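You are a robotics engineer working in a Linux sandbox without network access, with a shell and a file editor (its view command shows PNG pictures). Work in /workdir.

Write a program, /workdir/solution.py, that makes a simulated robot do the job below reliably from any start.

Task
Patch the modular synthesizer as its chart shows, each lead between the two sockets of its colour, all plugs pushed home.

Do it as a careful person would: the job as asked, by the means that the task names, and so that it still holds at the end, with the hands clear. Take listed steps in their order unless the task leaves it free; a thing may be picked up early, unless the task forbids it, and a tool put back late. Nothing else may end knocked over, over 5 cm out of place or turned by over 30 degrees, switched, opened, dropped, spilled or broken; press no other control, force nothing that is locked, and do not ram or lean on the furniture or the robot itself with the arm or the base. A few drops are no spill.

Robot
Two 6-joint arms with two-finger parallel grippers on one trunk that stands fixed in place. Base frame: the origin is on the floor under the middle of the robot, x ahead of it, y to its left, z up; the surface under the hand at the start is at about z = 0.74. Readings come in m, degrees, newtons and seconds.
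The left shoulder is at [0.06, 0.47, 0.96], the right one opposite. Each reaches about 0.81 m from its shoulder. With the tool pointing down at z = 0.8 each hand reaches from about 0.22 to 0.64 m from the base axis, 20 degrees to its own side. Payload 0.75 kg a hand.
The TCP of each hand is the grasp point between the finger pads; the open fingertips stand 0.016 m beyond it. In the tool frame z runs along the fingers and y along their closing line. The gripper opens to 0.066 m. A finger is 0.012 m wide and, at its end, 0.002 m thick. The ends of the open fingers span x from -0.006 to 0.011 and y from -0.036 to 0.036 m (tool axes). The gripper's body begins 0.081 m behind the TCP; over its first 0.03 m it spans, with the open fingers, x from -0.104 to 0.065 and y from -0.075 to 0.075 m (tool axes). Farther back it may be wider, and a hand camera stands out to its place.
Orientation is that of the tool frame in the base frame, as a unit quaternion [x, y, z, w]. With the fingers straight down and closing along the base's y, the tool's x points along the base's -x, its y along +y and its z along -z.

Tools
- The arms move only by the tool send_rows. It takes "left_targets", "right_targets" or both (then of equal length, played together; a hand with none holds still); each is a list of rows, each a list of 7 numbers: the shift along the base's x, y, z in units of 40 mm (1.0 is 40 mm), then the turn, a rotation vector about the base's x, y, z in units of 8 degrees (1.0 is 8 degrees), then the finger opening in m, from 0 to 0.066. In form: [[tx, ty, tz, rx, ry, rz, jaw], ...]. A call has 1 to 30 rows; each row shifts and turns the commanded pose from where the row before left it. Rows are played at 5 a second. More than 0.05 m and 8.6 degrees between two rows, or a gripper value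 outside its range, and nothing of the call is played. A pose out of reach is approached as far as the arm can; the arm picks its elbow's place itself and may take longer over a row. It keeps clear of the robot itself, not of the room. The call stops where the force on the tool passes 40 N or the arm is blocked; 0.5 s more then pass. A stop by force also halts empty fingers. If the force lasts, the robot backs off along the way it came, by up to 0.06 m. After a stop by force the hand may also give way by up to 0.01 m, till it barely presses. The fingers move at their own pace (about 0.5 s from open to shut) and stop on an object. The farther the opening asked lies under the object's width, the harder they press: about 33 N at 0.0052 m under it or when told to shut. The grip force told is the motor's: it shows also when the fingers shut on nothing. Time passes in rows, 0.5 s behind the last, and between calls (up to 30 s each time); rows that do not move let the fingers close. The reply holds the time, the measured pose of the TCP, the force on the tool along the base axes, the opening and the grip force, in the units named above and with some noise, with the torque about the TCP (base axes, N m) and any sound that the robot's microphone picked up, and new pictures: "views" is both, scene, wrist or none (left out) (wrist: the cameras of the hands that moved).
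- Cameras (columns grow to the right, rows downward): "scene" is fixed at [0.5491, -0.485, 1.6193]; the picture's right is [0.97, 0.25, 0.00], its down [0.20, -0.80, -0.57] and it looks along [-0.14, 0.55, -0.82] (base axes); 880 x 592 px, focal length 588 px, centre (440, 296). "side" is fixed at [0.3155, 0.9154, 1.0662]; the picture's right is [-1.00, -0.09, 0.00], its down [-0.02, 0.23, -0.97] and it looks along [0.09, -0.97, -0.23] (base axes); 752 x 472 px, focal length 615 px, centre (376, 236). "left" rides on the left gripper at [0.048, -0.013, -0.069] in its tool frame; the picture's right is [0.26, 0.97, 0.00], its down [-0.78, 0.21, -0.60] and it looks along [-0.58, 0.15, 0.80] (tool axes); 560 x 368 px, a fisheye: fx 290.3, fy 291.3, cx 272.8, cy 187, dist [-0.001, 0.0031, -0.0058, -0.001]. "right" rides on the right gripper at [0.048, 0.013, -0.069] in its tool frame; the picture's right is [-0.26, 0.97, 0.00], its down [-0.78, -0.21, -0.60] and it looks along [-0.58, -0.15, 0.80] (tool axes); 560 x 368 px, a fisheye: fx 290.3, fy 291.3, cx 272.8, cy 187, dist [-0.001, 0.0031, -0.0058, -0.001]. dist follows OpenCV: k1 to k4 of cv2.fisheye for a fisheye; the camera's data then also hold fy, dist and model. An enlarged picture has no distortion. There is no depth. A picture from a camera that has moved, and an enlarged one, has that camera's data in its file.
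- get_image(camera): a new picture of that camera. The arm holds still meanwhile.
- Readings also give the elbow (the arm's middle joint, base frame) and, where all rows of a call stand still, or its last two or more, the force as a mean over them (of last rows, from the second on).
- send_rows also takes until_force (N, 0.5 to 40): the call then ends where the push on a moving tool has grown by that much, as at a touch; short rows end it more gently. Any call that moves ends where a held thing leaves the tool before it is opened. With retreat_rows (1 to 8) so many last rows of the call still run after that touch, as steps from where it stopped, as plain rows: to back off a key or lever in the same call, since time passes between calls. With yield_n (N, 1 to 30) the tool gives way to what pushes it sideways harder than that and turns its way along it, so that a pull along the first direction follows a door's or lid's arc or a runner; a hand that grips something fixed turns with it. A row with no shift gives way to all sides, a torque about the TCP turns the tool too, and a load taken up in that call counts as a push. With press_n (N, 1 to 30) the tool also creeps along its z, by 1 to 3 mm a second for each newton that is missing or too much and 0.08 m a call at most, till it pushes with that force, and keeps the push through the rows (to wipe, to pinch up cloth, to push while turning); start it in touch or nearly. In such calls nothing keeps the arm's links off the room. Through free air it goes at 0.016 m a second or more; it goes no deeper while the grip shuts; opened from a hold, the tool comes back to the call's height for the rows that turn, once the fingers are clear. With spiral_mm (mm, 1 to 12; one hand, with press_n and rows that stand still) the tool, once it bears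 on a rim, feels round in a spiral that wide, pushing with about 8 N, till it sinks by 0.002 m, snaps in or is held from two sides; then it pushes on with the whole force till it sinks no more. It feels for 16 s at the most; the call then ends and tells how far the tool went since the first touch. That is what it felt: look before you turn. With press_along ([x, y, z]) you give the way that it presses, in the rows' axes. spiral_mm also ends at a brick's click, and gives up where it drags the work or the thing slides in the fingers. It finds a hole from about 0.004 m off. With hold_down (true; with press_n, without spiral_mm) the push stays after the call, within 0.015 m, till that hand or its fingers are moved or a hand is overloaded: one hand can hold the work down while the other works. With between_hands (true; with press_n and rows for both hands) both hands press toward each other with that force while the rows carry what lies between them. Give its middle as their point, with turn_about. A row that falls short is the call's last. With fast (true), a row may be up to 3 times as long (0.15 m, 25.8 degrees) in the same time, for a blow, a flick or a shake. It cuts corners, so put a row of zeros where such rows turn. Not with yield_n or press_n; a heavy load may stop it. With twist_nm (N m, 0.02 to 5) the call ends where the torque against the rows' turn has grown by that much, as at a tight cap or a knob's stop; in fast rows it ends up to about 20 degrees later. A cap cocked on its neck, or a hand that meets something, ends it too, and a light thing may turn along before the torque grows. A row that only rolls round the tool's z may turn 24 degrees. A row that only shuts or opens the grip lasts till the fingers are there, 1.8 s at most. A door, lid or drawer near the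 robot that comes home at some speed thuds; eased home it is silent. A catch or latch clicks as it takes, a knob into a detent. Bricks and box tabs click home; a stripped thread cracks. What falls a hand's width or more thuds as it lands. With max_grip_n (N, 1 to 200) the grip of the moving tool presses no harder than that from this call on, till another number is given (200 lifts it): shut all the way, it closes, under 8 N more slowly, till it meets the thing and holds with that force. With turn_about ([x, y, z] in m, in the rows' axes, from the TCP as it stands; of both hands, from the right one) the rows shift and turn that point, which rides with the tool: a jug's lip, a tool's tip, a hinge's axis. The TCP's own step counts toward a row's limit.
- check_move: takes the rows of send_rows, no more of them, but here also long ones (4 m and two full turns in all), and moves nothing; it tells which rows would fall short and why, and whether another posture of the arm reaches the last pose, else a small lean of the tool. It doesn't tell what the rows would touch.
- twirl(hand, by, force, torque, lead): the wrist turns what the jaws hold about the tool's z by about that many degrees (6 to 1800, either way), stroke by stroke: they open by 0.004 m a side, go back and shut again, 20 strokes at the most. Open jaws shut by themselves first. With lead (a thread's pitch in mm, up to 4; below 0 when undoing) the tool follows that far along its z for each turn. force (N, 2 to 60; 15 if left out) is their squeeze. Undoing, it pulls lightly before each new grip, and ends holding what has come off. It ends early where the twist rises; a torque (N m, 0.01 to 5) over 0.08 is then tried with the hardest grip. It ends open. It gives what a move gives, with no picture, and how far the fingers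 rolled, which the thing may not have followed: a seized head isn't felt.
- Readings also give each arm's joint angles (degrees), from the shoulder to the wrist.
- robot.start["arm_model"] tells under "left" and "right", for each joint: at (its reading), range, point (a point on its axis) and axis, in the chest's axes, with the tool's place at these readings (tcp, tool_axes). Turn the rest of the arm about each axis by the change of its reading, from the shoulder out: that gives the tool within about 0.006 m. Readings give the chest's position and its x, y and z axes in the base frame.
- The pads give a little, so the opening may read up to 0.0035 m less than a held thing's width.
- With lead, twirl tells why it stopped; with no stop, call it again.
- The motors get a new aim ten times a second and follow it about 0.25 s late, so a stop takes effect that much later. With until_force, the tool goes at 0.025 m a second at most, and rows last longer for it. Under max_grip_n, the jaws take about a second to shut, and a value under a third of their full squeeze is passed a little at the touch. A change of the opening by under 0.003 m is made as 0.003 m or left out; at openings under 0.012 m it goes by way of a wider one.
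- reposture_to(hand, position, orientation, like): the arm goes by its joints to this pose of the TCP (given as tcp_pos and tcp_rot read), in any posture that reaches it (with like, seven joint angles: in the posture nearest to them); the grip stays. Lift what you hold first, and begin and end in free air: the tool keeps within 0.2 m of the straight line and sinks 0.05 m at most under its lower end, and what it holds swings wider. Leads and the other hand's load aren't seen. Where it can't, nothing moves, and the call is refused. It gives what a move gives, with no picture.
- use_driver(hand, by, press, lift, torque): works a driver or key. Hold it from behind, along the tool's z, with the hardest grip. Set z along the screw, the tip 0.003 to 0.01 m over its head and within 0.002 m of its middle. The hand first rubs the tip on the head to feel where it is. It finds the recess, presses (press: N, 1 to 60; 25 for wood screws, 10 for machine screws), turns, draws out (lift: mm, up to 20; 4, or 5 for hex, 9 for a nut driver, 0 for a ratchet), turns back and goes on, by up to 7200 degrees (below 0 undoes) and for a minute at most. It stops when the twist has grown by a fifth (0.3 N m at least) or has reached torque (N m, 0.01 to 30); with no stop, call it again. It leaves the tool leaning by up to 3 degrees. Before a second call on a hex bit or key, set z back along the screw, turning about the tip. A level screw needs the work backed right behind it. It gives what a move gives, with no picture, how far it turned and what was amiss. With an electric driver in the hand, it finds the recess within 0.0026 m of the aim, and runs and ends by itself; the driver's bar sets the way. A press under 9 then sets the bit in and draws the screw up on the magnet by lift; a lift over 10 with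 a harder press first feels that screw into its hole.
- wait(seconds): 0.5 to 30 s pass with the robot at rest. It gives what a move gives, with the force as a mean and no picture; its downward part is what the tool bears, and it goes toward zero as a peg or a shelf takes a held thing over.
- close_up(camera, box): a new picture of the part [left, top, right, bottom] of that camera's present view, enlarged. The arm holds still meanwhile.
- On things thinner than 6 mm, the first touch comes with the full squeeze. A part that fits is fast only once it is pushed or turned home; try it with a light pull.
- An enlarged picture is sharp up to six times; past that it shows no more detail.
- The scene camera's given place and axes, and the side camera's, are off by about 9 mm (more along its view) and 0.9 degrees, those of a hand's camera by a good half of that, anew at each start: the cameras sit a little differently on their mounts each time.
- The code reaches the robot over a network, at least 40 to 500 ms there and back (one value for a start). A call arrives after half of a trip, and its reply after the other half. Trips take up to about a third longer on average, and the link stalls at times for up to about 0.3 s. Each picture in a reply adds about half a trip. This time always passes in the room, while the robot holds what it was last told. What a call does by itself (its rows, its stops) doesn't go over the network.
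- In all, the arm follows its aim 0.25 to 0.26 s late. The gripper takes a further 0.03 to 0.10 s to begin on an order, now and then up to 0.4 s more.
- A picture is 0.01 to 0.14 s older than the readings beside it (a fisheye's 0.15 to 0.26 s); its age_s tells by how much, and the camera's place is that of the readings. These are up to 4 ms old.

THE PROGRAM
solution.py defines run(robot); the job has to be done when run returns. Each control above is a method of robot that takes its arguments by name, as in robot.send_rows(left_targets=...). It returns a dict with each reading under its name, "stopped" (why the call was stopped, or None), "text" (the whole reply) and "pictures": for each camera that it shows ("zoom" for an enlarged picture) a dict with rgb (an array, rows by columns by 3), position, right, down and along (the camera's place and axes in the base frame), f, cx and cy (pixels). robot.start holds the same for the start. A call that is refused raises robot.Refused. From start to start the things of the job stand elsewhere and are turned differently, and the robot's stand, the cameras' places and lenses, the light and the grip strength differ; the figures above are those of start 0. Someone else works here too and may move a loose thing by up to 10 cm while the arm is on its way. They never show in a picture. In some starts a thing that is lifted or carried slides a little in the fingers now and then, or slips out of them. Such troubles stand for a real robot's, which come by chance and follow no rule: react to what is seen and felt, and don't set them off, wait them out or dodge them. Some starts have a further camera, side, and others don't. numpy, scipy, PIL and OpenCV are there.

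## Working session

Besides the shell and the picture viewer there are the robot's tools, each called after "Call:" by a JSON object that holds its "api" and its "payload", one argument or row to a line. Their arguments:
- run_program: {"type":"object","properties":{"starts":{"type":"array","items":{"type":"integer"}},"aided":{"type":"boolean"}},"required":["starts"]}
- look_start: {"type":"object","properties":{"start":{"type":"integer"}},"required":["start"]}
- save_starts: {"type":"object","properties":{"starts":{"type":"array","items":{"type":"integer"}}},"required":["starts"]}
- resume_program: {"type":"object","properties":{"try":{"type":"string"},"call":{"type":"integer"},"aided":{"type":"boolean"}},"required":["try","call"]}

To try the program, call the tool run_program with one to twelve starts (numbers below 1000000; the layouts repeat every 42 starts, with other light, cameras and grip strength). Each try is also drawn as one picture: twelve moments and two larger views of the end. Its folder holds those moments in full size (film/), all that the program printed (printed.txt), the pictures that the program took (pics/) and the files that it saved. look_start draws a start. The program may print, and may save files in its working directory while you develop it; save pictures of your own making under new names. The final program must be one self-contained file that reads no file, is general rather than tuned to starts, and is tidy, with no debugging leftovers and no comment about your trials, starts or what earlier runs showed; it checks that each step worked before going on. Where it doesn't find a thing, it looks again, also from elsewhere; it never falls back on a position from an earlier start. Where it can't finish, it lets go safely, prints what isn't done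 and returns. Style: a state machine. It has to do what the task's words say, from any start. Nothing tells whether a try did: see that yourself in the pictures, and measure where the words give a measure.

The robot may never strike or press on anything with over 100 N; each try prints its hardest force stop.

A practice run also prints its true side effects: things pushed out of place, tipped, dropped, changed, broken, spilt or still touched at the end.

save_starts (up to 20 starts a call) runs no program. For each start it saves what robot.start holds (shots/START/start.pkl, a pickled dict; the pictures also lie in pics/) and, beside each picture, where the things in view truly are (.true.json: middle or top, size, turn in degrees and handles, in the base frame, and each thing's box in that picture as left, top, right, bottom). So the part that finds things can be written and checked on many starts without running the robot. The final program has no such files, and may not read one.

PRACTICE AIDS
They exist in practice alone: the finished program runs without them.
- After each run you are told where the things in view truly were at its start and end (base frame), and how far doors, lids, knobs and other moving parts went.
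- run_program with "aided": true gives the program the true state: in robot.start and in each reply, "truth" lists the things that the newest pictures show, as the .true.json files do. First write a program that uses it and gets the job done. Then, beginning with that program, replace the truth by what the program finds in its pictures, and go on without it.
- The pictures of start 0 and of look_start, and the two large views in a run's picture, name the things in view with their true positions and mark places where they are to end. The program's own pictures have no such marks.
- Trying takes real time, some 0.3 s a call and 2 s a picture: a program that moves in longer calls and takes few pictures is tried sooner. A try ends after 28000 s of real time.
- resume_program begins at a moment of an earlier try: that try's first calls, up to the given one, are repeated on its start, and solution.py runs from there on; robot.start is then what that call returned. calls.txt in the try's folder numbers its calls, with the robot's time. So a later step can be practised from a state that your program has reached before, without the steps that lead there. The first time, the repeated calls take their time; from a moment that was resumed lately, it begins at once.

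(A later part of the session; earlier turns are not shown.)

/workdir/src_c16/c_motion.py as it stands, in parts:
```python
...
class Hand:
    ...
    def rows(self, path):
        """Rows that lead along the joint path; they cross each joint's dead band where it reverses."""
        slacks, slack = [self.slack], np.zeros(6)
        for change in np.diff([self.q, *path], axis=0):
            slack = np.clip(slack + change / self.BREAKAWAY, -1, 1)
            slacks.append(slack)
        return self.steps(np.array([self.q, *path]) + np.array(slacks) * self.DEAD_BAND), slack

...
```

Call:
{"api": "run_program", "payload": {
  "starts": [30,31,32,33,34,35,36,37,38,39,40,41]
}}

```text
start 30: the program ran to its end; ended at 1953 s after 924 calls; force stops 1, the hardest at 40 N; side effects: none; picture: runs/047_start30/film.png
truly, at the start (base frame, m): red synthesizer lead middle [0.347, 0.415, 0.743]; red synthesizer plug middle [0.323, 0.316, 0.747], turned 33.0 degrees; red synthesizer plug middle [0.362, 0.314, 0.747], turned 150.0 degrees; yellow synthesizer lead middle [0.38, -0.258, 0.743]; yellow synthesizer plug middle [0.353, -0.16, 0.747], turned 130.0 degrees; yellow synthesizer plug middle [0.393, -0.157, 0.747], turned 59.0 degrees; blue synthesizer lead middle [0.444, 0.408, 0.743]; blue synthesizer plug middle [0.412, 0.311, 0.747], turned 28.0 degrees; blue synthesizer plug middle [0.451, 0.306, 0.747], turned 145.0 degrees; white synthesizer lead middle [0.441, -0.267, 0.743]; white synthesizer plug middle [0.434, -0.165, 0.747], turned 119.0 degrees; white synthesizer plug middle [0.474, -0.17, 0.747], turned 48.0 degrees; purple synthesizer lead middle [0.521, 0.372, 0.743]; purple synthesizer plug middle [0.496, 0.273, 0.747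], turned 33.0 degrees; purple synthesizer plug middle [0.536, 0.271, 0.747], turned 150.0 degrees; orange synthesizer lead middle [0.583, -0.275, 0.743]
truly, at the end (base frame, m): red synthesizer lead middle [0.466, 0.144, 0.914]; red synthesizer plug middle [0.43, 0.119, 0.821], turned 119.0 degrees; red synthesizer plug middle [0.479, 0.175, 0.821], turned -12.0 degrees; yellow synthesizer lead middle [0.374, 0.134, 0.89]; yellow synthesizer plug middle [0.427, 0.172, 0.821], turned 8.0 degrees; yellow synthesizer plug middle [0.378, 0.115, 0.821], turned 86.0 degrees; blue synthesizer lead middle [0.398, 0.118, 0.898]; blue synthesizer plug middle [0.375, 0.169, 0.821], turned 19.0 degrees; blue synthesizer plug middle [0.381, 0.062, 0.821], turned 28.0 degrees; white synthesizer lead middle [0.463, -0.134, 0.762]; white synthesizer plug middle [0.516, -0.173, 0.747], turned 155.0 degrees; white synthesizer plug middle [0.394, -0.175, 0.747], turned -12.0 degrees; purple synthesizer lead middle [0.451, 0.041, 0.902]; purple synthesizer plug middle [0.485, 0.068, 0.821], turned 57.0 degrees; purple synthesizer plug middle [0.384, 0.008, 0.821], turned 50.0 degrees; orange synthesizer lead middle [0.431, 0.01, 0.874]
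hand_over: the right hand does not get at the barrel
hand_over: stopped in row 8 (right hand): the force on the tool passed its limit at 40 N
catch: the hanging plug cannot be seen
find_hole: the plug slipped out of the left hand
catch: the plug does not hang where it can be caught
catch: the hanging plug cannot be seen
catch: the hanging plug is out of sight
catch: the plug does not hang where it can be caught
catch: the hanging plug is out of sight
catch: the hanging plug cannot be seen
pick: the right hand missed the pin
pick: the right hand missed the pin
catch: the hanging plug cannot be seen
catch: the plug does not hang where it can be caught
catch: the plug does not hang where it can be caught
catch: the hanging plug cannot be seen
pick: the right hand does not get at the pin
pick: the right hand does not get at the pin
Not done: the white lead is not patched

start 31: the program ran to its end; ended at 1451 s after 830 calls; force stops 0; side effects: none; picture: runs/047_start31/film.png
truly, at the start (base frame, m): red synthesizer lead middle [0.31, 0.315, 0.743]; red synthesizer plug middle [0.311, 0.213, 0.747], turned 47.0 degrees; red synthesizer plug middle [0.35, 0.221, 0.747], turned 164.0 degrees; yellow synthesizer lead middle [0.294, -0.335, 0.743]; yellow synthesizer plug middle [0.277, -0.234, 0.747], turned 125.0 degrees; yellow synthesizer plug middle [0.317, -0.235, 0.747], turned 54.0 degrees; blue synthesizer lead middle [0.283, 0.188, 0.743]; blue synthesizer plug middle [0.278, 0.086, 0.747], turned 44.0 degrees; blue synthesizer plug middle [0.318, 0.092, 0.747], turned 161.0 degrees; white synthesizer lead middle [0.441, -0.353, 0.743]; white synthesizer plug middle [0.426, -0.252, 0.747], turned 123.0 degrees; white synthesizer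 plug middle [0.466, -0.254, 0.747], turned 53.0 degrees; purple synthesizer lead middle [0.473, 0.308, 0.743]; purple synthesizer plug middle [0.467, 0.206, 0.747], turned 44.0 degrees; purple synthesizer plug middle [0.507, 0.212, 0.747], turned 161.0 degrees; orange synthesizer lead middle [0.607, -0.353, 0.743]
truly, at the end (base frame, m): red synthesizer lead middle [0.484, 0.055, 0.919]; red synthesizer plug middle [0.513, 0.077, 0.821], turned 100.0 degrees; red synthesizer plug middle [0.457, 0.027, 0.821], turned 11.0 degrees; yellow synthesizer lead middle [0.421, 0.063, 0.861]; yellow synthesizer plug middle [0.405, 0.031, 0.821], turned 60.0 degrees; yellow synthesizer plug middle [0.461, 0.081, 0.821], turned 54.0 degrees; blue synthesizer lead middle [0.413, 0.031, 0.915]; blue synthesizer plug middle [0.401, -0.023, 0.821], turned 131.0 degrees; blue synthesizer plug middle [0.409, 0.085, 0.821], turned 28.0 degrees; white synthesizer lead middle [0.469, -0.014, 0.872]; white synthesizer plug middle [0.509, 0.023, 0.821], turned -112.0 degrees; white synthesizer plug middle [0.449, -0.081, 0.821], turned 81.0 degrees; purple synthesizer lead middle [0.447, -0.046, 0.876]; purple synthesizer plug middle [0.397, -0.077, 0.821], turned 142.0 degrees; purple synthesizer plug middle [0.505, -0.031, 0.821], turned 110.0 degrees; orange synthesizer lead middle [0.406, -0.071, 0.867]
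All leads are patched.

start 32: the program ran to its end; ended at 1434 s after 770 calls; force stops 0; side effects: none; picture: runs/047_start32/film.png
truly, at the start (base frame, m): red synthesizer lead middle [0.331, 0.321, 0.743]; red synthesizer plug middle [0.261, 0.248, 0.747], turned 81.0 degrees; red synthesizer plug middle [0.294, 0.225, 0.747], turned 130.0 degrees; yellow synthesizer lead middle [0.307, -0.306, 0.743]; yellow synthesizer plug middle [0.303, -0.204, 0.747], turned 117.0 degrees; yellow synthesizer plug middle [0.342, -0.21, 0.747], turned 47.0 degrees; blue synthesizer lead middle [0.387, 0.358, 0.747]; blue synthesizer plug middle [0.366, 0.261, 0.747], turned -17.0 degrees; blue synthesizer plug middle [0.401, 0.263, 0.749], turned -12.0 degrees; white synthesizer lead middle [0.373, -0.3, 0.743]; white synthesizer plug middle [0.394, -0.2, 0.747], turned 103.0 degrees; white synthesizer plug middle [0.431, -0.216, 0.747], turned 32.0 degrees; purple synthesizer lead middle [0.44, 0.364, 0.743]; purple synthesizer plug middle [0.439, 0.262, 0.747], turned 76.0 degrees; purple synthesizer plug middle [0.478, 0.27, 0.747], turned 140.0 degrees; orange synthesizer lead middle [0.486, -0.288, 0.743]
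truly, at the end (base frame, m): red synthesizer lead middle [0.422, 0.094, 0.917]; red synthesizer plug middle [0.439, 0.122, 0.821], turned 123.0 degrees; red synthesizer plug middle [0.382, 0.073, 0.821], turned -15.0 degrees; yellow synthesizer lead middle [0.375, 0.083, 0.905]; yellow synthesizer plug middle [0.387, 0.126, 0.821], turned 31.0 degrees; yellow synthesizer plug middle [0.331, 0.077, 0.821], turned 85.0 degrees; blue synthesizer lead middle [0.349, 0.078, 0.905]; blue synthesizer plug middle [0.326, 0.023, 0.821], turned -64.0 degrees; blue synthesizer plug middle [0.335, 0.131, 0.821], turned 171.0 degrees; white synthesizer lead middle [0.419, 0.039, 0.857]; white synthesizer plug middle [0.434, 0.068, 0.821], turned 107.0 degrees; white synthesizer plug middle [0.373, -0.035, 0.821], turned 59.0 degrees; purple synthesizer lead middle [0.379, 0.005, 0.863]; purple synthesizer plug middle [0.322, -0.031, 0.821], turned -35.0 degrees; purple synthesizer plug middle [0.43, 0.014, 0.821], turned 124.0 degrees; orange synthesizer lead middle [0.379, -0.053, 0.886]
All leads are patched.

start 33: the program ran to its end; ended at 1590 s after 769 calls; force stops 0; side effects: none; picture: runs/047_start33/film.png
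truly, at the start (base frame, m): red synthesizer lead middle [0.352, 0.316, 0.743]; red synthesizer plug middle [0.32, 0.22, 0.747], turned 28.0 degrees; red synthesizer plug middle [0.359, 0.215, 0.747], turned 145.0 degrees; yellow synthesizer lead middle [0.361, -0.348, 0.743]; yellow synthesizer plug middle [0.324, -0.253, 0.747], turned 136.0 degrees; yellow synthesizer plug middle [0.364, -0.246, 0.747], turned 65.0 degrees; blue synthesizer lead middle [0.42, 0.293, 0.743]; blue synthesizer plug middle [0.396, 0.193, 0.747], turned 33.0 degrees; blue synthesizer plug middle [0.436, 0.192, 0.747], turned 150.0 degrees; white synthesizer lead middle [0.484, -0.395, 0.743]; white synthesizer plug middle [0.453, -0.298, 0.747], turned 26.0 degrees; white synthesizer plug middle [0.492, -0.293, 0.747], turned 165.0 degrees; purple synthesizer lead middle [0.5, 0.327, 0.743]; purple synthesizer plug middle [0.473, 0.229, 0.747], turned 31.0 degrees; purple synthesizer plug middle [0.513, 0.226, 0.747], turned 148.0 degrees; orange synthesizer lead middle [0.545, -0.329, 0.743]
truly, at the end (base frame, m): red synthesizer lead middle [0.408, 0.052, 0.86]; red synthesizer plug middle [0.465, 0.092, 0.822], turned 23.0 degrees; red synthesizer plug middle [0.412, 0.039, 0.821], turned -34.0 degrees; yellow synthesizer lead middle [0.412, 0.055, 0.909]; yellow synthesizer plug middle [0.36, 0.04, 0.821], turned 65.0 degrees; yellow synthesizer plug middle [0.413, 0.093, 0.821], turned 35.0 degrees; blue synthesizer lead middle [0.354, 0.034, 0.915]; blue synthesizer plug middle [0.359, -0.014, 0.821], turned 116.0 degrees; blue synthesizer plug middle [0.361, 0.094, 0.821], turned 69.0 degrees; white synthesizer lead middle [0.408, -0.008, 0.864]; white synthesizer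 plug middle [0.464, 0.038, 0.821], turned -96.0 degrees; white synthesizer plug middle [0.41, -0.069, 0.822], turned 101.0 degrees; purple synthesizer lead middle [0.418, -0.06, 0.856]; purple synthesizer plug middle [0.358, -0.068, 0.821], turned 139.0 degrees; purple synthesizer plug middle [0.463, -0.016, 0.821], turned 143.0 degrees; orange synthesizer lead middle [0.373, -0.053, 0.891]
All leads are patched.

start 34: the program ran to its end; ended at 1688 s after 777 calls; force stops 0; side effects: none; picture: runs/047_start34/film.png
truly, at the start (base frame, m): red synthesizer lead middle [0.273, 0.249, 0.743]; red synthesizer plug middle [0.237, 0.154, 0.747], turned 10.0 degrees; red synthesizer plug middle [0.277, 0.147, 0.747], turned 126.0 degrees; yellow synthesizer lead middle [0.324, -0.42, 0.743]; yellow synthesizer plug middle [0.272, -0.333, 0.747], turned 146.0 degrees; yellow synthesizer plug middle [0.309, -0.319, 0.747], turned 75.0 degrees; blue synthesizer lead middle [0.337, 0.225, 0.743]; blue synthesizer plug middle [0.354, 0.124, 0.747], turned 50.0 degrees; blue synthesizer plug middle [0.391, 0.139, 0.747], turned -178.0 degrees; white synthesizer lead middle [0.427, -0.423, 0.743]; white synthesizer plug middle [0.398, -0.325, 0.747], turned 131.0 degrees; white synthesizer plug middle [0.438, -0.322, 0.747], turned 60.0 degrees; purple synthesizer lead middle [0.459, 0.279, 0.743]; purple synthesizer plug middle [0.437, 0.18, 0.747], turned 35.0 degrees; purple synthesizer plug middle [0.477, 0.179, 0.747], turned 152.0 degrees; orange synthesizer lead middle [0.556, -0.398, 0.743]
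truly, at the end (base frame, m): red synthesizer lead middle [0.423, -0.012, 0.903]; red synthesizer plug middle [0.379, -0.03, 0.822], turned 75.0 degrees; red synthesizer plug middle [0.433, 0.021, 0.822], turned -45.0 degrees; yellow synthesizer lead middle [0.346, 0.01, 0.917]; yellow synthesizer plug middle [0.381, 0.023, 0.821], turned -141.0 degrees; yellow synthesizer plug middle [0.327, -0.028, 0.821], turned 58.0 degrees; blue synthesizer lead middle [0.337, -0.032, 0.913]; blue synthesizer plug middle [0.324, -0.082, 0.821], turned 91.0 degrees; blue synthesizer plug middle [0.329, 0.026, 0.821], turned 106.0 degrees; white synthesizer lead middle [0.392, -0.074, 0.898]; white synthesizer plug middle [0.431, -0.033, 0.821], turned -134.0 degrees; white synthesizer plug middle [0.374, -0.138, 0.821], turned 108.0 degrees; purple synthesizer lead middle [0.381, -0.091, 0.89]; purple synthesizer plug middle [0.322, -0.136, 0.821], turned 124.0 degrees; purple synthesizer plug middle [0.428, -0.087, 0.821], turned -173.0 degrees; orange synthesizer lead middle [0.352, -0.141, 0.915]
All leads are patched.

start 35: the program ran to its end; ended at 1522 s after 741 calls; force stops 0; side effects: none; picture: runs/047_start35/film.png
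truly, at the start (base frame, m): red synthesizer lead middle [0.259, 0.338, 0.743]; red synthesizer plug middle [0.253, 0.236, 0.747], turned 44.0 degrees; red synthesizer plug middle [0.293, 0.241, 0.747], turned 161.0 degrees; yellow synthesizer lead middle [0.258, -0.302, 0.743]; yellow synthesizer plug middle [0.23, -0.204, 0.747], turned 131.0 degrees; yellow synthesizer plug middle [0.27, -0.2, 0.747], turned 60.0 degrees; blue synthesizer lead middle [0.389, 0.368, 0.743]; blue synthesizer plug middle [0.362, 0.269, 0.747], turned 32.0 degrees; blue synthesizer plug middle [0.402, 0.266, 0.747], turned 148.0 degrees; white synthesizer lead middle [0.416, -0.308, 0.743]; white synthesizer plug middle [0.401, -0.207, 0.747], turned 124.0 degrees; white synthesizer plug middle [0.441, -0.209, 0.747], turned 53.0 degrees; purple synthesizer lead middle [0.452, 0.348, 0.743]; purple synthesizer plug middle [0.437, 0.248, 0.747], turned 38.0 degrees; purple synthesizer plug middle [0.476, 0.249, 0.747], turned 155.0 degrees; orange synthesizer lead middle [0.491, -0.326, 0.743]
truly, at the end (base frame, m): red synthesizer lead middle [0.403, 0.068, 0.869]; red synthesizer plug middle [0.445, 0.128, 0.821], turned 51.0 degrees; red synthesizer plug middle [0.396, 0.072, 0.821], turned -14.0 degrees; yellow synthesizer lead middle [0.397, 0.07, 0.898]; yellow synthesizer plug middle [0.344, 0.07, 0.821], turned 32.0 degrees; yellow synthesizer plug middle [0.393, 0.126, 0.821], turned -122.0 degrees; blue synthesizer lead middle [0.357, 0.082, 0.864]; blue synthesizer plug middle [0.341, 0.124, 0.821], turned -80.0 degrees; blue synthesizer plug middle [0.346, 0.016, 0.821], turned 124.0 degrees; white synthesizer lead middle [0.458, 0.006, 0.855]; white synthesizer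 plug middle [0.4, -0.036, 0.821], turned 47.0 degrees; white synthesizer plug middle [0.448, 0.074, 0.821], turned -105.0 degrees; purple synthesizer lead middle [0.404, -0.021, 0.905]; purple synthesizer plug middle [0.348, -0.038, 0.821], turned 90.0 degrees; purple synthesizer plug middle [0.45, 0.02, 0.821], turned 121.0 degrees; orange synthesizer lead middle [0.356, -0.046, 0.875]
All leads are patched.

start 36: the program ran to its end; ended at 1453 s after 787 calls; force stops 0; side effects: none; picture: runs/047_start36/film.png
truly, at the start (base frame, m): red synthesizer lead middle [0.278, 0.337, 0.743]; red synthesizer plug middle [0.248, 0.239, 0.747], turned 30.0 degrees; red synthesizer plug middle [0.288, 0.235, 0.747], turned 147.0 degrees; yellow synthesizer lead middle [0.258, -0.305, 0.743]; yellow synthesizer plug middle [0.276, -0.205, 0.747], turned 105.0 degrees; yellow synthesizer plug middle [0.313, -0.219, 0.747], turned 34.0 degrees; blue synthesizer lead middle [0.371, 0.342, 0.743]; blue synthesizer plug middle [0.361, 0.241, 0.747], turned 41.0 degrees; blue synthesizer plug middle [0.401, 0.245, 0.747], turned 158.0 degrees; white synthesizer lead middle [0.402, -0.328, 0.743]; white synthesizer plug middle [0.382, -0.228, 0.747], turned 126.0 degrees; white synthesizer plug middle [0.422, -0.228, 0.747], turned 55.0 degrees; purple synthesizer lead middle [0.453, 0.33, 0.743]; purple synthesizer plug middle [0.447, 0.228, 0.747], turned 43.0 degrees; purple synthesizer plug middle [0.486, 0.233, 0.747], turned 160.0 degrees; orange synthesizer lead middle [0.517, -0.309, 0.743]
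truly, at the end (base frame, m): red synthesizer lead middle [0.387, 0.07, 0.862]; red synthesizer plug middle [0.439, 0.126, 0.821], turned 16.0 degrees; red synthesizer plug middle [0.384, 0.075, 0.821], turned -15.0 degrees; yellow synthesizer lead middle [0.389, 0.092, 0.903]; yellow synthesizer plug middle [0.332, 0.078, 0.821], turned 84.0 degrees; yellow synthesizer plug middle [0.387, 0.129, 0.821], turned 35.0 degrees; blue synthesizer lead middle [0.347, 0.071, 0.913]; blue synthesizer plug middle [0.329, 0.024, 0.821], turned -8.0 degrees; blue synthesizer plug middle [0.335, 0.132, 0.821], turned -126.0 degrees; white synthesizer lead middle [0.376, 0.032, 0.85]; white synthesizer plug middle [0.436, 0.072, 0.821], turned -132.0 degrees; white synthesizer plug middle [0.379, -0.033, 0.821], turned 100.0 degrees; purple synthesizer lead middle [0.368, -0.013, 0.873]; purple synthesizer plug middle [0.327, -0.03, 0.821], turned -7.0 degrees; purple synthesizer plug middle [0.433, 0.018, 0.821], turned 162.0 degrees; orange synthesizer lead middle [0.362, -0.043, 0.912]
hand_back: the right hand missed the pin
hand_over: the left hand does not get at the barrel
All leads are patched.

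start 37: the program ran to its end; ended at 1523 s after 821 calls; force stops 0; side effects: none; picture: runs/047_start37/film.png
truly, at the start (base frame, m): red synthesizer lead middle [0.329, 0.309, 0.743]; red synthesizer plug middle [0.306, 0.209, 0.747], turned 34.0 degrees; red synthesizer plug middle [0.346, 0.208, 0.747], turned 151.0 degrees; yellow synthesizer lead middle [0.385, -0.377, 0.743]; yellow synthesizer plug middle [0.359, -0.278, 0.747], turned 129.0 degrees; yellow synthesizer plug middle [0.399, -0.276, 0.747], turned 59.0 degrees; blue synthesizer lead middle [0.421, 0.273, 0.743]; blue synthesizer plug middle [0.404, 0.173, 0.747], turned 38.0 degrees; blue synthesizer plug middle [0.444, 0.174, 0.747], turned 154.0 degrees; white synthesizer lead middle [0.448, -0.392, 0.743]; white synthesizer plug middle [0.449, -0.29, 0.747], turned 119.0 degrees; white synthesizer plug middle [0.488, -0.298, 0.747], turned 29.0 degrees; purple synthesizer lead middle [0.519, 0.273, 0.743]; purple synthesizer plug middle [0.502, 0.172, 0.747], turned 37.0 degrees; purple synthesizer plug middle [0.542, 0.173, 0.747], turned 154.0 degrees; orange synthesizer lead middle [0.586, -0.352, 0.743]
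truly, at the end (base frame, m): red synthesizer lead middle [0.462, 0.052, 0.919]; red synthesizer plug middle [0.49, 0.072, 0.821], turned 107.0 degrees; red synthesizer plug middle [0.435, 0.022, 0.821], turned 1.0 degrees; yellow synthesizer lead middle [0.408, 0.024, 0.904]; yellow synthesizer plug middle [0.439, 0.076, 0.821], turned 7.0 degrees; yellow synthesizer plug middle [0.383, 0.026, 0.821], turned 103.0 degrees; blue synthesizer lead middle [0.408, 0.017, 0.906]; blue synthesizer plug middle [0.379, -0.028, 0.821], turned 22.0 degrees; blue synthesizer plug middle [0.387, 0.08, 0.821], turned -112.0 degrees; white synthesizer lead middle [0.435, -0.02, 0.898]; white synthesizer plug middle [0.487, 0.018, 0.821], turned -129.0 degrees; white synthesizer plug middle [0.428, -0.086, 0.821], turned 54.0 degrees; purple synthesizer lead middle [0.448, -0.037, 0.866]; purple synthesizer plug middle [0.483, -0.035, 0.821], turned 145.0 degrees; purple synthesizer plug middle [0.376, -0.082, 0.821], turned 103.0 degrees; orange synthesizer lead middle [0.391, -0.06, 0.869]
find_hole: the right hand cannot reach its aim
All leads are patched.

start 38: the program ran to its end; ended at 1728 s after 767 calls; force stops 0; side effects: none; picture: runs/047_start38/film.png
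truly, at the start (base frame, m): red synthesizer lead middle [0.232, 0.376, 0.743]; red synthesizer plug middle [0.241, 0.274, 0.747], turned 52.0 degrees; red synthesizer plug middle [0.279, 0.285, 0.747], turned 169.0 degrees; yellow synthesizer lead middle [0.34, -0.339, 0.743]; yellow synthesizer plug middle [0.307, -0.242, 0.747], turned 139.0 degrees; yellow synthesizer plug middle [0.347, -0.237, 0.747], turned 54.0 degrees; blue synthesizer lead middle [0.381, 0.329, 0.743]; blue synthesizer plug middle [0.342, 0.234, 0.747], turned 25.0 degrees; blue synthesizer plug middle [0.382, 0.227, 0.747], turned 142.0 degrees; white synthesizer lead middle [0.439, -0.336, 0.743]; white synthesizer plug middle [0.402, -0.24, 0.747], turned 136.0 degrees; white synthesizer plug middle [0.441, -0.234, 0.747], turned 65.0 degrees; purple synthesizer lead middle [0.444, 0.317, 0.743]; purple synthesizer plug middle [0.422, 0.217, 0.747], turned 34.0 degrees; purple synthesizer plug middle [0.462, 0.216, 0.747], turned 151.0 degrees; orange synthesizer lead middle [0.509, -0.343, 0.743]
truly, at the end (base frame, m): red synthesizer lead middle [0.417, 0.085, 0.906]; red synthesizer plug middle [0.42, 0.117, 0.821], turned 106.0 degrees; red synthesizer plug middle [0.366, 0.066, 0.821], turned -122.0 degrees; yellow synthesizer lead middle [0.38, 0.087, 0.882]; yellow synthesizer plug middle [0.314, 0.068, 0.821], turned 158.0 degrees; yellow synthesizer plug middle [0.368, 0.12, 0.821], turned 1.0 degrees; blue synthesizer lead middle [0.299, 0.068, 0.854]; blue synthesizer plug middle [0.311, 0.015, 0.821], turned 18.0 degrees; blue synthesizer plug middle [0.317, 0.122, 0.821], turned -45.0 degrees; white synthesizer lead middle [0.378, 0.027, 0.871]; white synthesizer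 plug middle [0.418, 0.063, 0.821], turned -112.0 degrees; white synthesizer plug middle [0.361, -0.042, 0.821], turned 93.0 degrees; purple synthesizer lead middle [0.351, -0.004, 0.859]; purple synthesizer plug middle [0.309, -0.039, 0.821], turned 50.0 degrees; purple synthesizer plug middle [0.415, 0.009, 0.821], turned 108.0 degrees; orange synthesizer lead middle [0.327, -0.039, 0.917]
All leads are patched.

start 39: the program ran to its end; ended at 1507 s after 770 calls; force stops 0; side effects: none; picture: runs/047_start39/film.png
truly, at the start (base frame, m): red synthesizer lead middle [0.312, 0.329, 0.743]; red synthesizer plug middle [0.256, 0.244, 0.747], turned -7.0 degrees; red synthesizer plug middle [0.293, 0.229, 0.747], turned 134.0 degrees; yellow synthesizer lead middle [0.284, -0.332, 0.743]; yellow synthesizer plug middle [0.29, -0.23, 0.747], turned 112.0 degrees; yellow synthesizer plug middle [0.328, -0.24, 0.747], turned 41.0 degrees; blue synthesizer lead middle [0.326, 0.346, 0.747]; blue synthesizer plug middle [0.356, 0.248, 0.747], turned -113.0 degrees; blue synthesizer plug middle [0.388, 0.266, 0.747], turned -145.0 degrees; white synthesizer lead middle [0.447, -0.317, 0.743]; white synthesizer plug middle [0.39, -0.237, 0.747], turned 115.0 degrees; white synthesizer plug middle [0.424, -0.214, 0.747], turned 33.0 degrees; purple synthesizer lead middle [0.443, 0.323, 0.743]; purple synthesizer plug middle [0.441, 0.221, 0.747], turned 37.0 degrees; purple synthesizer plug middle [0.48, 0.228, 0.747], turned 163.0 degrees; orange synthesizer lead middle [0.477, -0.334, 0.745]
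truly, at the end (base frame, m): red synthesizer lead middle [0.428, 0.092, 0.918]; red synthesizer plug middle [0.4, 0.063, 0.821], turned 115.0 degrees; red synthesizer plug middle [0.447, 0.12, 0.821], turned -21.0 degrees; yellow synthesizer lead middle [0.368, 0.096, 0.911]; yellow synthesizer plug middle [0.348, 0.059, 0.821], turned 101.0 degrees; yellow synthesizer plug middle [0.396, 0.116, 0.821], turned -12.0 degrees; blue synthesizer lead middle [0.355, 0.059, 0.906]; blue synthesizer plug middle [0.352, 0.005, 0.821], turned -165.0 degrees; blue synthesizer plug middle [0.344, 0.113, 0.821], turned -163.0 degrees; white synthesizer lead middle [0.42, -0.004, 0.91]; white synthesizer plug middle [0.452, 0.066, 0.821], turned -126.0 degrees; white synthesizer plug middle [0.408, -0.045, 0.821], turned 112.0 degrees; purple synthesizer lead middle [0.414, -0.027, 0.906]; purple synthesizer plug middle [0.455, 0.013, 0.821], turned 152.0 degrees; purple synthesizer plug middle [0.356, -0.049, 0.821], turned -13.0 degrees; orange synthesizer lead middle [0.387, -0.05, 0.905]
find_hole: another cord lies under the plug
All leads are patched.

start 40: the program ran to its end; ended at 1568 s after 743 calls; force stops 0; side effects: none; picture: runs/047_start40/film.png
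truly, at the start (base frame, m): red synthesizer lead middle [0.27, 0.378, 0.743]; red synthesizer plug middle [0.253, 0.277, 0.747], turned 37.0 degrees; red synthesizer plug middle [0.293, 0.278, 0.747], turned 154.0 degrees; yellow synthesizer lead middle [0.375, -0.25, 0.744]; yellow synthesizer plug middle [0.314, -0.17, 0.747], turned -153.0 degrees; yellow synthesizer plug middle [0.336, -0.156, 0.747], turned -149.0 degrees; blue synthesizer lead middle [0.385, 0.402, 0.743]; blue synthesizer plug middle [0.365, 0.302, 0.747], turned 35.0 degrees; blue synthesizer plug middle [0.405, 0.302, 0.747], turned 152.0 degrees; white synthesizer lead middle [0.406, -0.267, 0.744]; white synthesizer plug middle [0.387, -0.166, 0.747], turned -94.0 degrees; white synthesizer plug middle [0.43, -0.168, 0.747], turned 163.0 degrees; purple synthesizer lead middle [0.451, 0.378, 0.743]; purple synthesizer plug middle [0.437, 0.277, 0.747], turned 39.0 degrees; purple synthesizer plug middle [0.477, 0.279, 0.747], turned 156.0 degrees; orange synthesizer lead middle [0.531, -0.258, 0.743]
truly, at the end (base frame, m): red synthesizer lead middle [0.427, 0.124, 0.872]; red synthesizer plug middle [0.383, 0.128, 0.821], turned 124.0 degrees; red synthesizer plug middle [0.434, 0.183, 0.821], turned -129.0 degrees; yellow synthesizer lead middle [0.367, 0.177, 0.852]; yellow synthesizer plug middle [0.382, 0.182, 0.821], turned -157.0 degrees; yellow synthesizer plug middle [0.331, 0.127, 0.821], turned 176.0 degrees; blue synthesizer lead middle [0.339, 0.131, 0.916]; blue synthesizer plug middle [0.332, 0.074, 0.821], turned 156.0 degrees; blue synthesizer plug middle [0.33, 0.182, 0.821], turned -16.0 degrees; white synthesizer lead middle [0.417, 0.078, 0.917]; white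 synthesizer plug middle [0.385, 0.021, 0.822], turned 77.0 degrees; white synthesizer plug middle [0.435, 0.129, 0.821], turned 20.0 degrees; purple synthesizer lead middle [0.387, 0.041, 0.917]; purple synthesizer plug middle [0.436, 0.075, 0.821], turned 169.0 degrees; purple synthesizer plug middle [0.333, 0.02, 0.821], turned 44.0 degrees; orange synthesizer lead middle [0.351, 0.021, 0.917]
All leads are patched.

start 41: the program ran to its end; ended at 1848 s after 812 calls; force stops 0; side effects: none; picture: runs/047_start41/film.png
truly, at the start (base frame, m): red synthesizer lead middle [0.276, 0.299, 0.743]; red synthesizer plug middle [0.234, 0.206, 0.747], turned 22.0 degrees; red synthesizer plug middle [0.272, 0.197, 0.747], turned 139.0 degrees; yellow synthesizer lead middle [0.237, -0.343, 0.743]; yellow synthesizer plug middle [0.246, -0.242, 0.747], turned 109.0 degrees; yellow synthesizer plug middle [0.285, -0.253, 0.747], turned 39.0 degrees; blue synthesizer lead middle [0.361, 0.295, 0.745]; blue synthesizer plug middle [0.342, 0.192, 0.747], turned 179.0 degrees; blue synthesizer plug middle [0.381, 0.197, 0.747], turned -175.0 degrees; white synthesizer lead middle [0.391, -0.387, 0.743]; white synthesizer plug middle [0.383, -0.285, 0.747], turned 119.0 degrees; white synthesizer plug middle [0.423, -0.29, 0.747], turned 48.0 degrees; purple synthesizer lead middle [0.401, 0.328, 0.745]; purple synthesizer plug middle [0.434, 0.236, 0.747], turned 33.0 degrees; purple synthesizer plug middle [0.466, 0.246, 0.747], turned 30.0 degrees; orange synthesizer lead middle [0.533, -0.382, 0.743]
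truly, at the end (base frame, m): red synthesizer lead middle [0.414, 0.032, 0.91]; red synthesizer plug middle [0.375, 0.017, 0.821], turned 58.0 degrees; red synthesizer plug middle [0.42, 0.077, 0.821], turned 95.0 degrees; yellow synthesizer lead middle [0.345, 0.041, 0.857]; yellow synthesizer plug middle [0.368, 0.071, 0.821], turned 141.0 degrees; yellow synthesizer plug middle [0.323, 0.011, 0.821], turned 155.0 degrees; blue synthesizer lead middle [0.311, 0.003, 0.907]; blue synthesizer plug middle [0.317, 0.065, 0.821], turned -15.0 degrees; blue synthesizer plug middle [0.33, -0.043, 0.821], turned 126.0 degrees; white synthesizer lead middle [0.438, -0.053, 0.858]; white synthesizer plug middle [0.388, -0.09, 0.821], turned 71.0 degrees; white synthesizer plug middle [0.427, 0.023, 0.821], turned -138.0 degrees; purple synthesizer lead middle [0.379, -0.052, 0.851]; purple synthesizer plug middle [0.433, -0.03, 0.821], turned 127.0 degrees; purple synthesizer plug middle [0.336, -0.096, 0.821], turned 106.0 degrees; orange synthesizer lead middle [0.375, -0.093, 0.914]
All leads are patched.
```

```bash
cd /workdir && ls runs/047_start31 runs/047_start31/film && ls runs/047_start31/pics | tail -40 | tr '\n' ' ' && tail -45 runs/047_start31/calls.txt | cut -c1-150
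```

```text
runs/047_start31:
calls.txt
film
film.png
pics
printed.txt
solution.py

runs/047_start31/film:
00_0s.png
01_39s.png
02_102s.png
03_160s.png
04_223s.png
05_320s.png
06_511s.png
07_703s.png
08_916s.png
09_1073s.png
10_1260s.png
11_1451s.png
865_zoom.json 865_zoom.png 866_zoom.json 866_zoom.png 867_zoom.json 867_zoom.png 868_zoom.json 868_zoom.png 869_zoom.json 869_zoom.png 870_zoom.json 870_zoom.png 873_zoom.json 873_zoom.png 874_zoom.json 874_zoom.png 875_zoom.json 875_zoom.png 876_zoom.json 876_zoom.png 877_zoom.json 877_zoom.png 878_zoom.json 878_zoom.png 879_zoom.json 879_zoom.png 880_zoom.json 880_zoom.png 881_zoom.json 881_zoom.png 882_zoom.json 882_zoom.png 883_zoom.json 883_zoom.png 884_zoom.json 884_zoom.png 885_zoom.json 885_zoom.png 886_zoom.json 886_zoom.png 786 1401.0 s send_rows
787 1405.0 s send_rows
788 1409.0 s send_rows
789 1413.0 s send_rows
790 1414.3 s send_rows
791 1416.1 s send_rows
792 1417.5 s send_rows
793 1418.9 s send_rows
794 1420.2 s send_rows
795 1421.6 s send_rows
796 1422.8 s send_rows
797 1426.6 s send_rows
798 1430.3 s send_rows
799 1433.9 s send_rows
800 1434.0 s close_up
801 1434.2 s close_up
802 1434.4 s close_up
803 1434.7 s close_up
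804 1434.9 s close_up
805 1435.1 s close_up
806 1435.3 s close_up
807 1435.5 s close_up
808 1435.8 s close_up
809 1436.0 s close_up
810 1436.2 s close_up
811 1436.4 s close_up
812 1436.7 s close_up
813 1436.9 s close_up
814 1440.7 s send_rows
815 1444.2 s send_rows
816 1444.4 s close_up
817 1444.6 s close_up
818 1444.8 s close_up
819 1445.0 s close_up
820 1445.3 s close_up
821 1445.5 s close_up
822 1445.7 s close_up
823 1446.0 s close_up
824 1446.2 s close_up
825 1446.5 s close_up
826 1446.7 s close_up
827 1446.9 s close_up
828 1447.1 s close_up
829 1447.3 s close_up
830 1451.1 s send_rows
```

View /workdir/runs/047_start30/film.png

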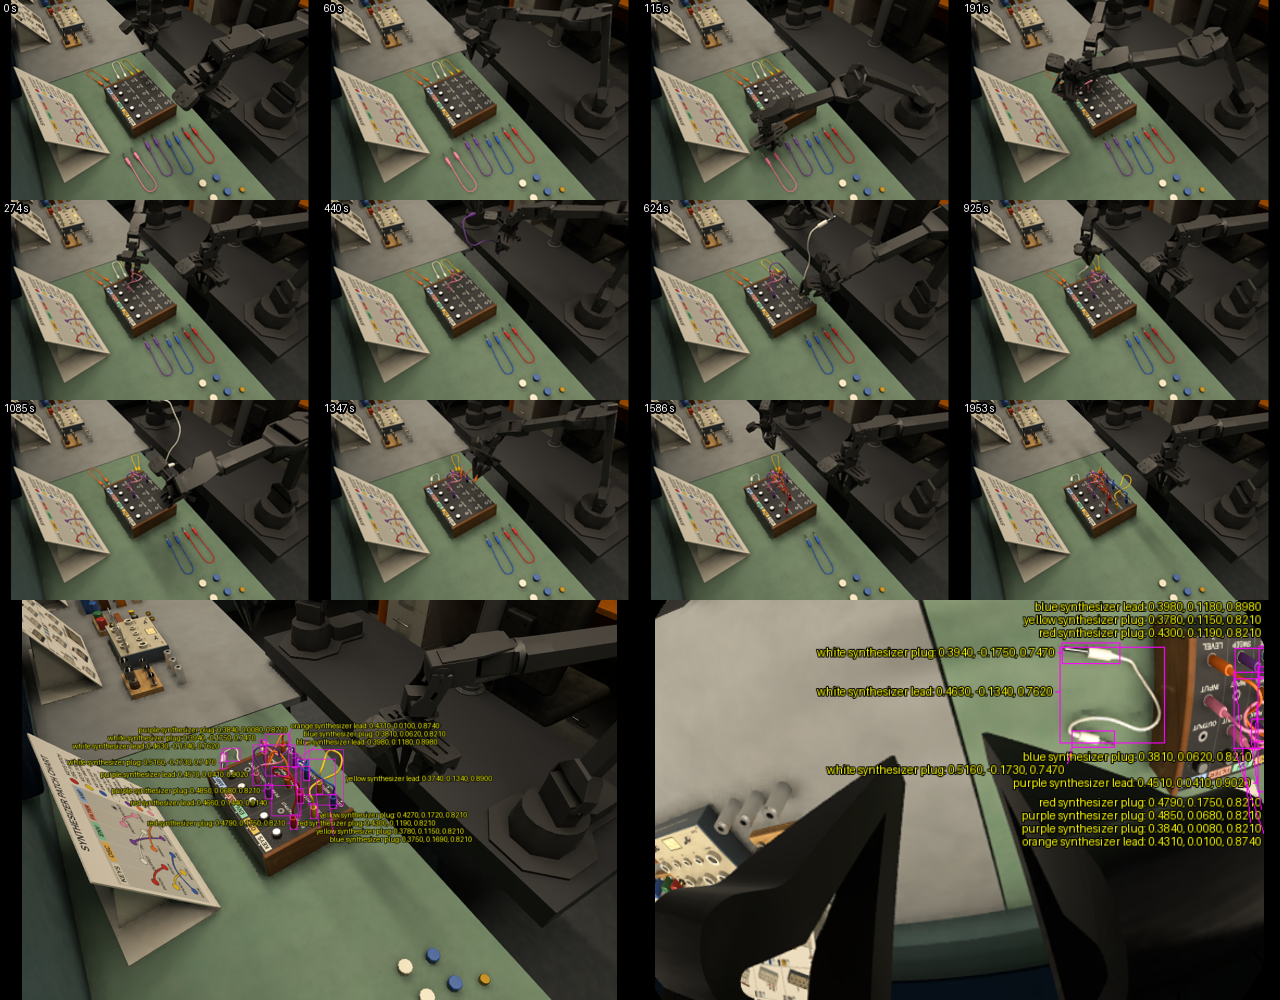

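```bash
cd /workdir && cat > endm.py <<'EOF'
import sys,glob,cv2,numpy as np
run=sys.argv[1]; rows=[]
for s in sys.argv[2:]:
    fs=sorted(glob.glob(f'runs/{run}_start{s}/pics/*_zoom.png'),key=lambda f:int(f.split('/')[-1].split('_')[0]))[-28:]
    t=[]
    for f in fs:
        im=cv2.imread(f); im=cv2.resize(im,(130,130),interpolation=cv2.INTER_AREA); t.append((255*(im/255)**0.7).astype(np.uint8))
    r=np.vstack([np.hstack(t[:14]),np.hstack(t[14:])]); cv2.putText(r,s,(3,16),0,0.6,(0,255,255),2); rows.append(r)
cv2.imwrite('v/m.png',np.vstack(rows))
EOF
python3 endm.py 047 31 32 33 34 35 36; cp v/m.png v/m1.png; python3 endm.py 047 37 38 39 40 41; cp v/m.png v/m2.png
```

```text
(no output)
```

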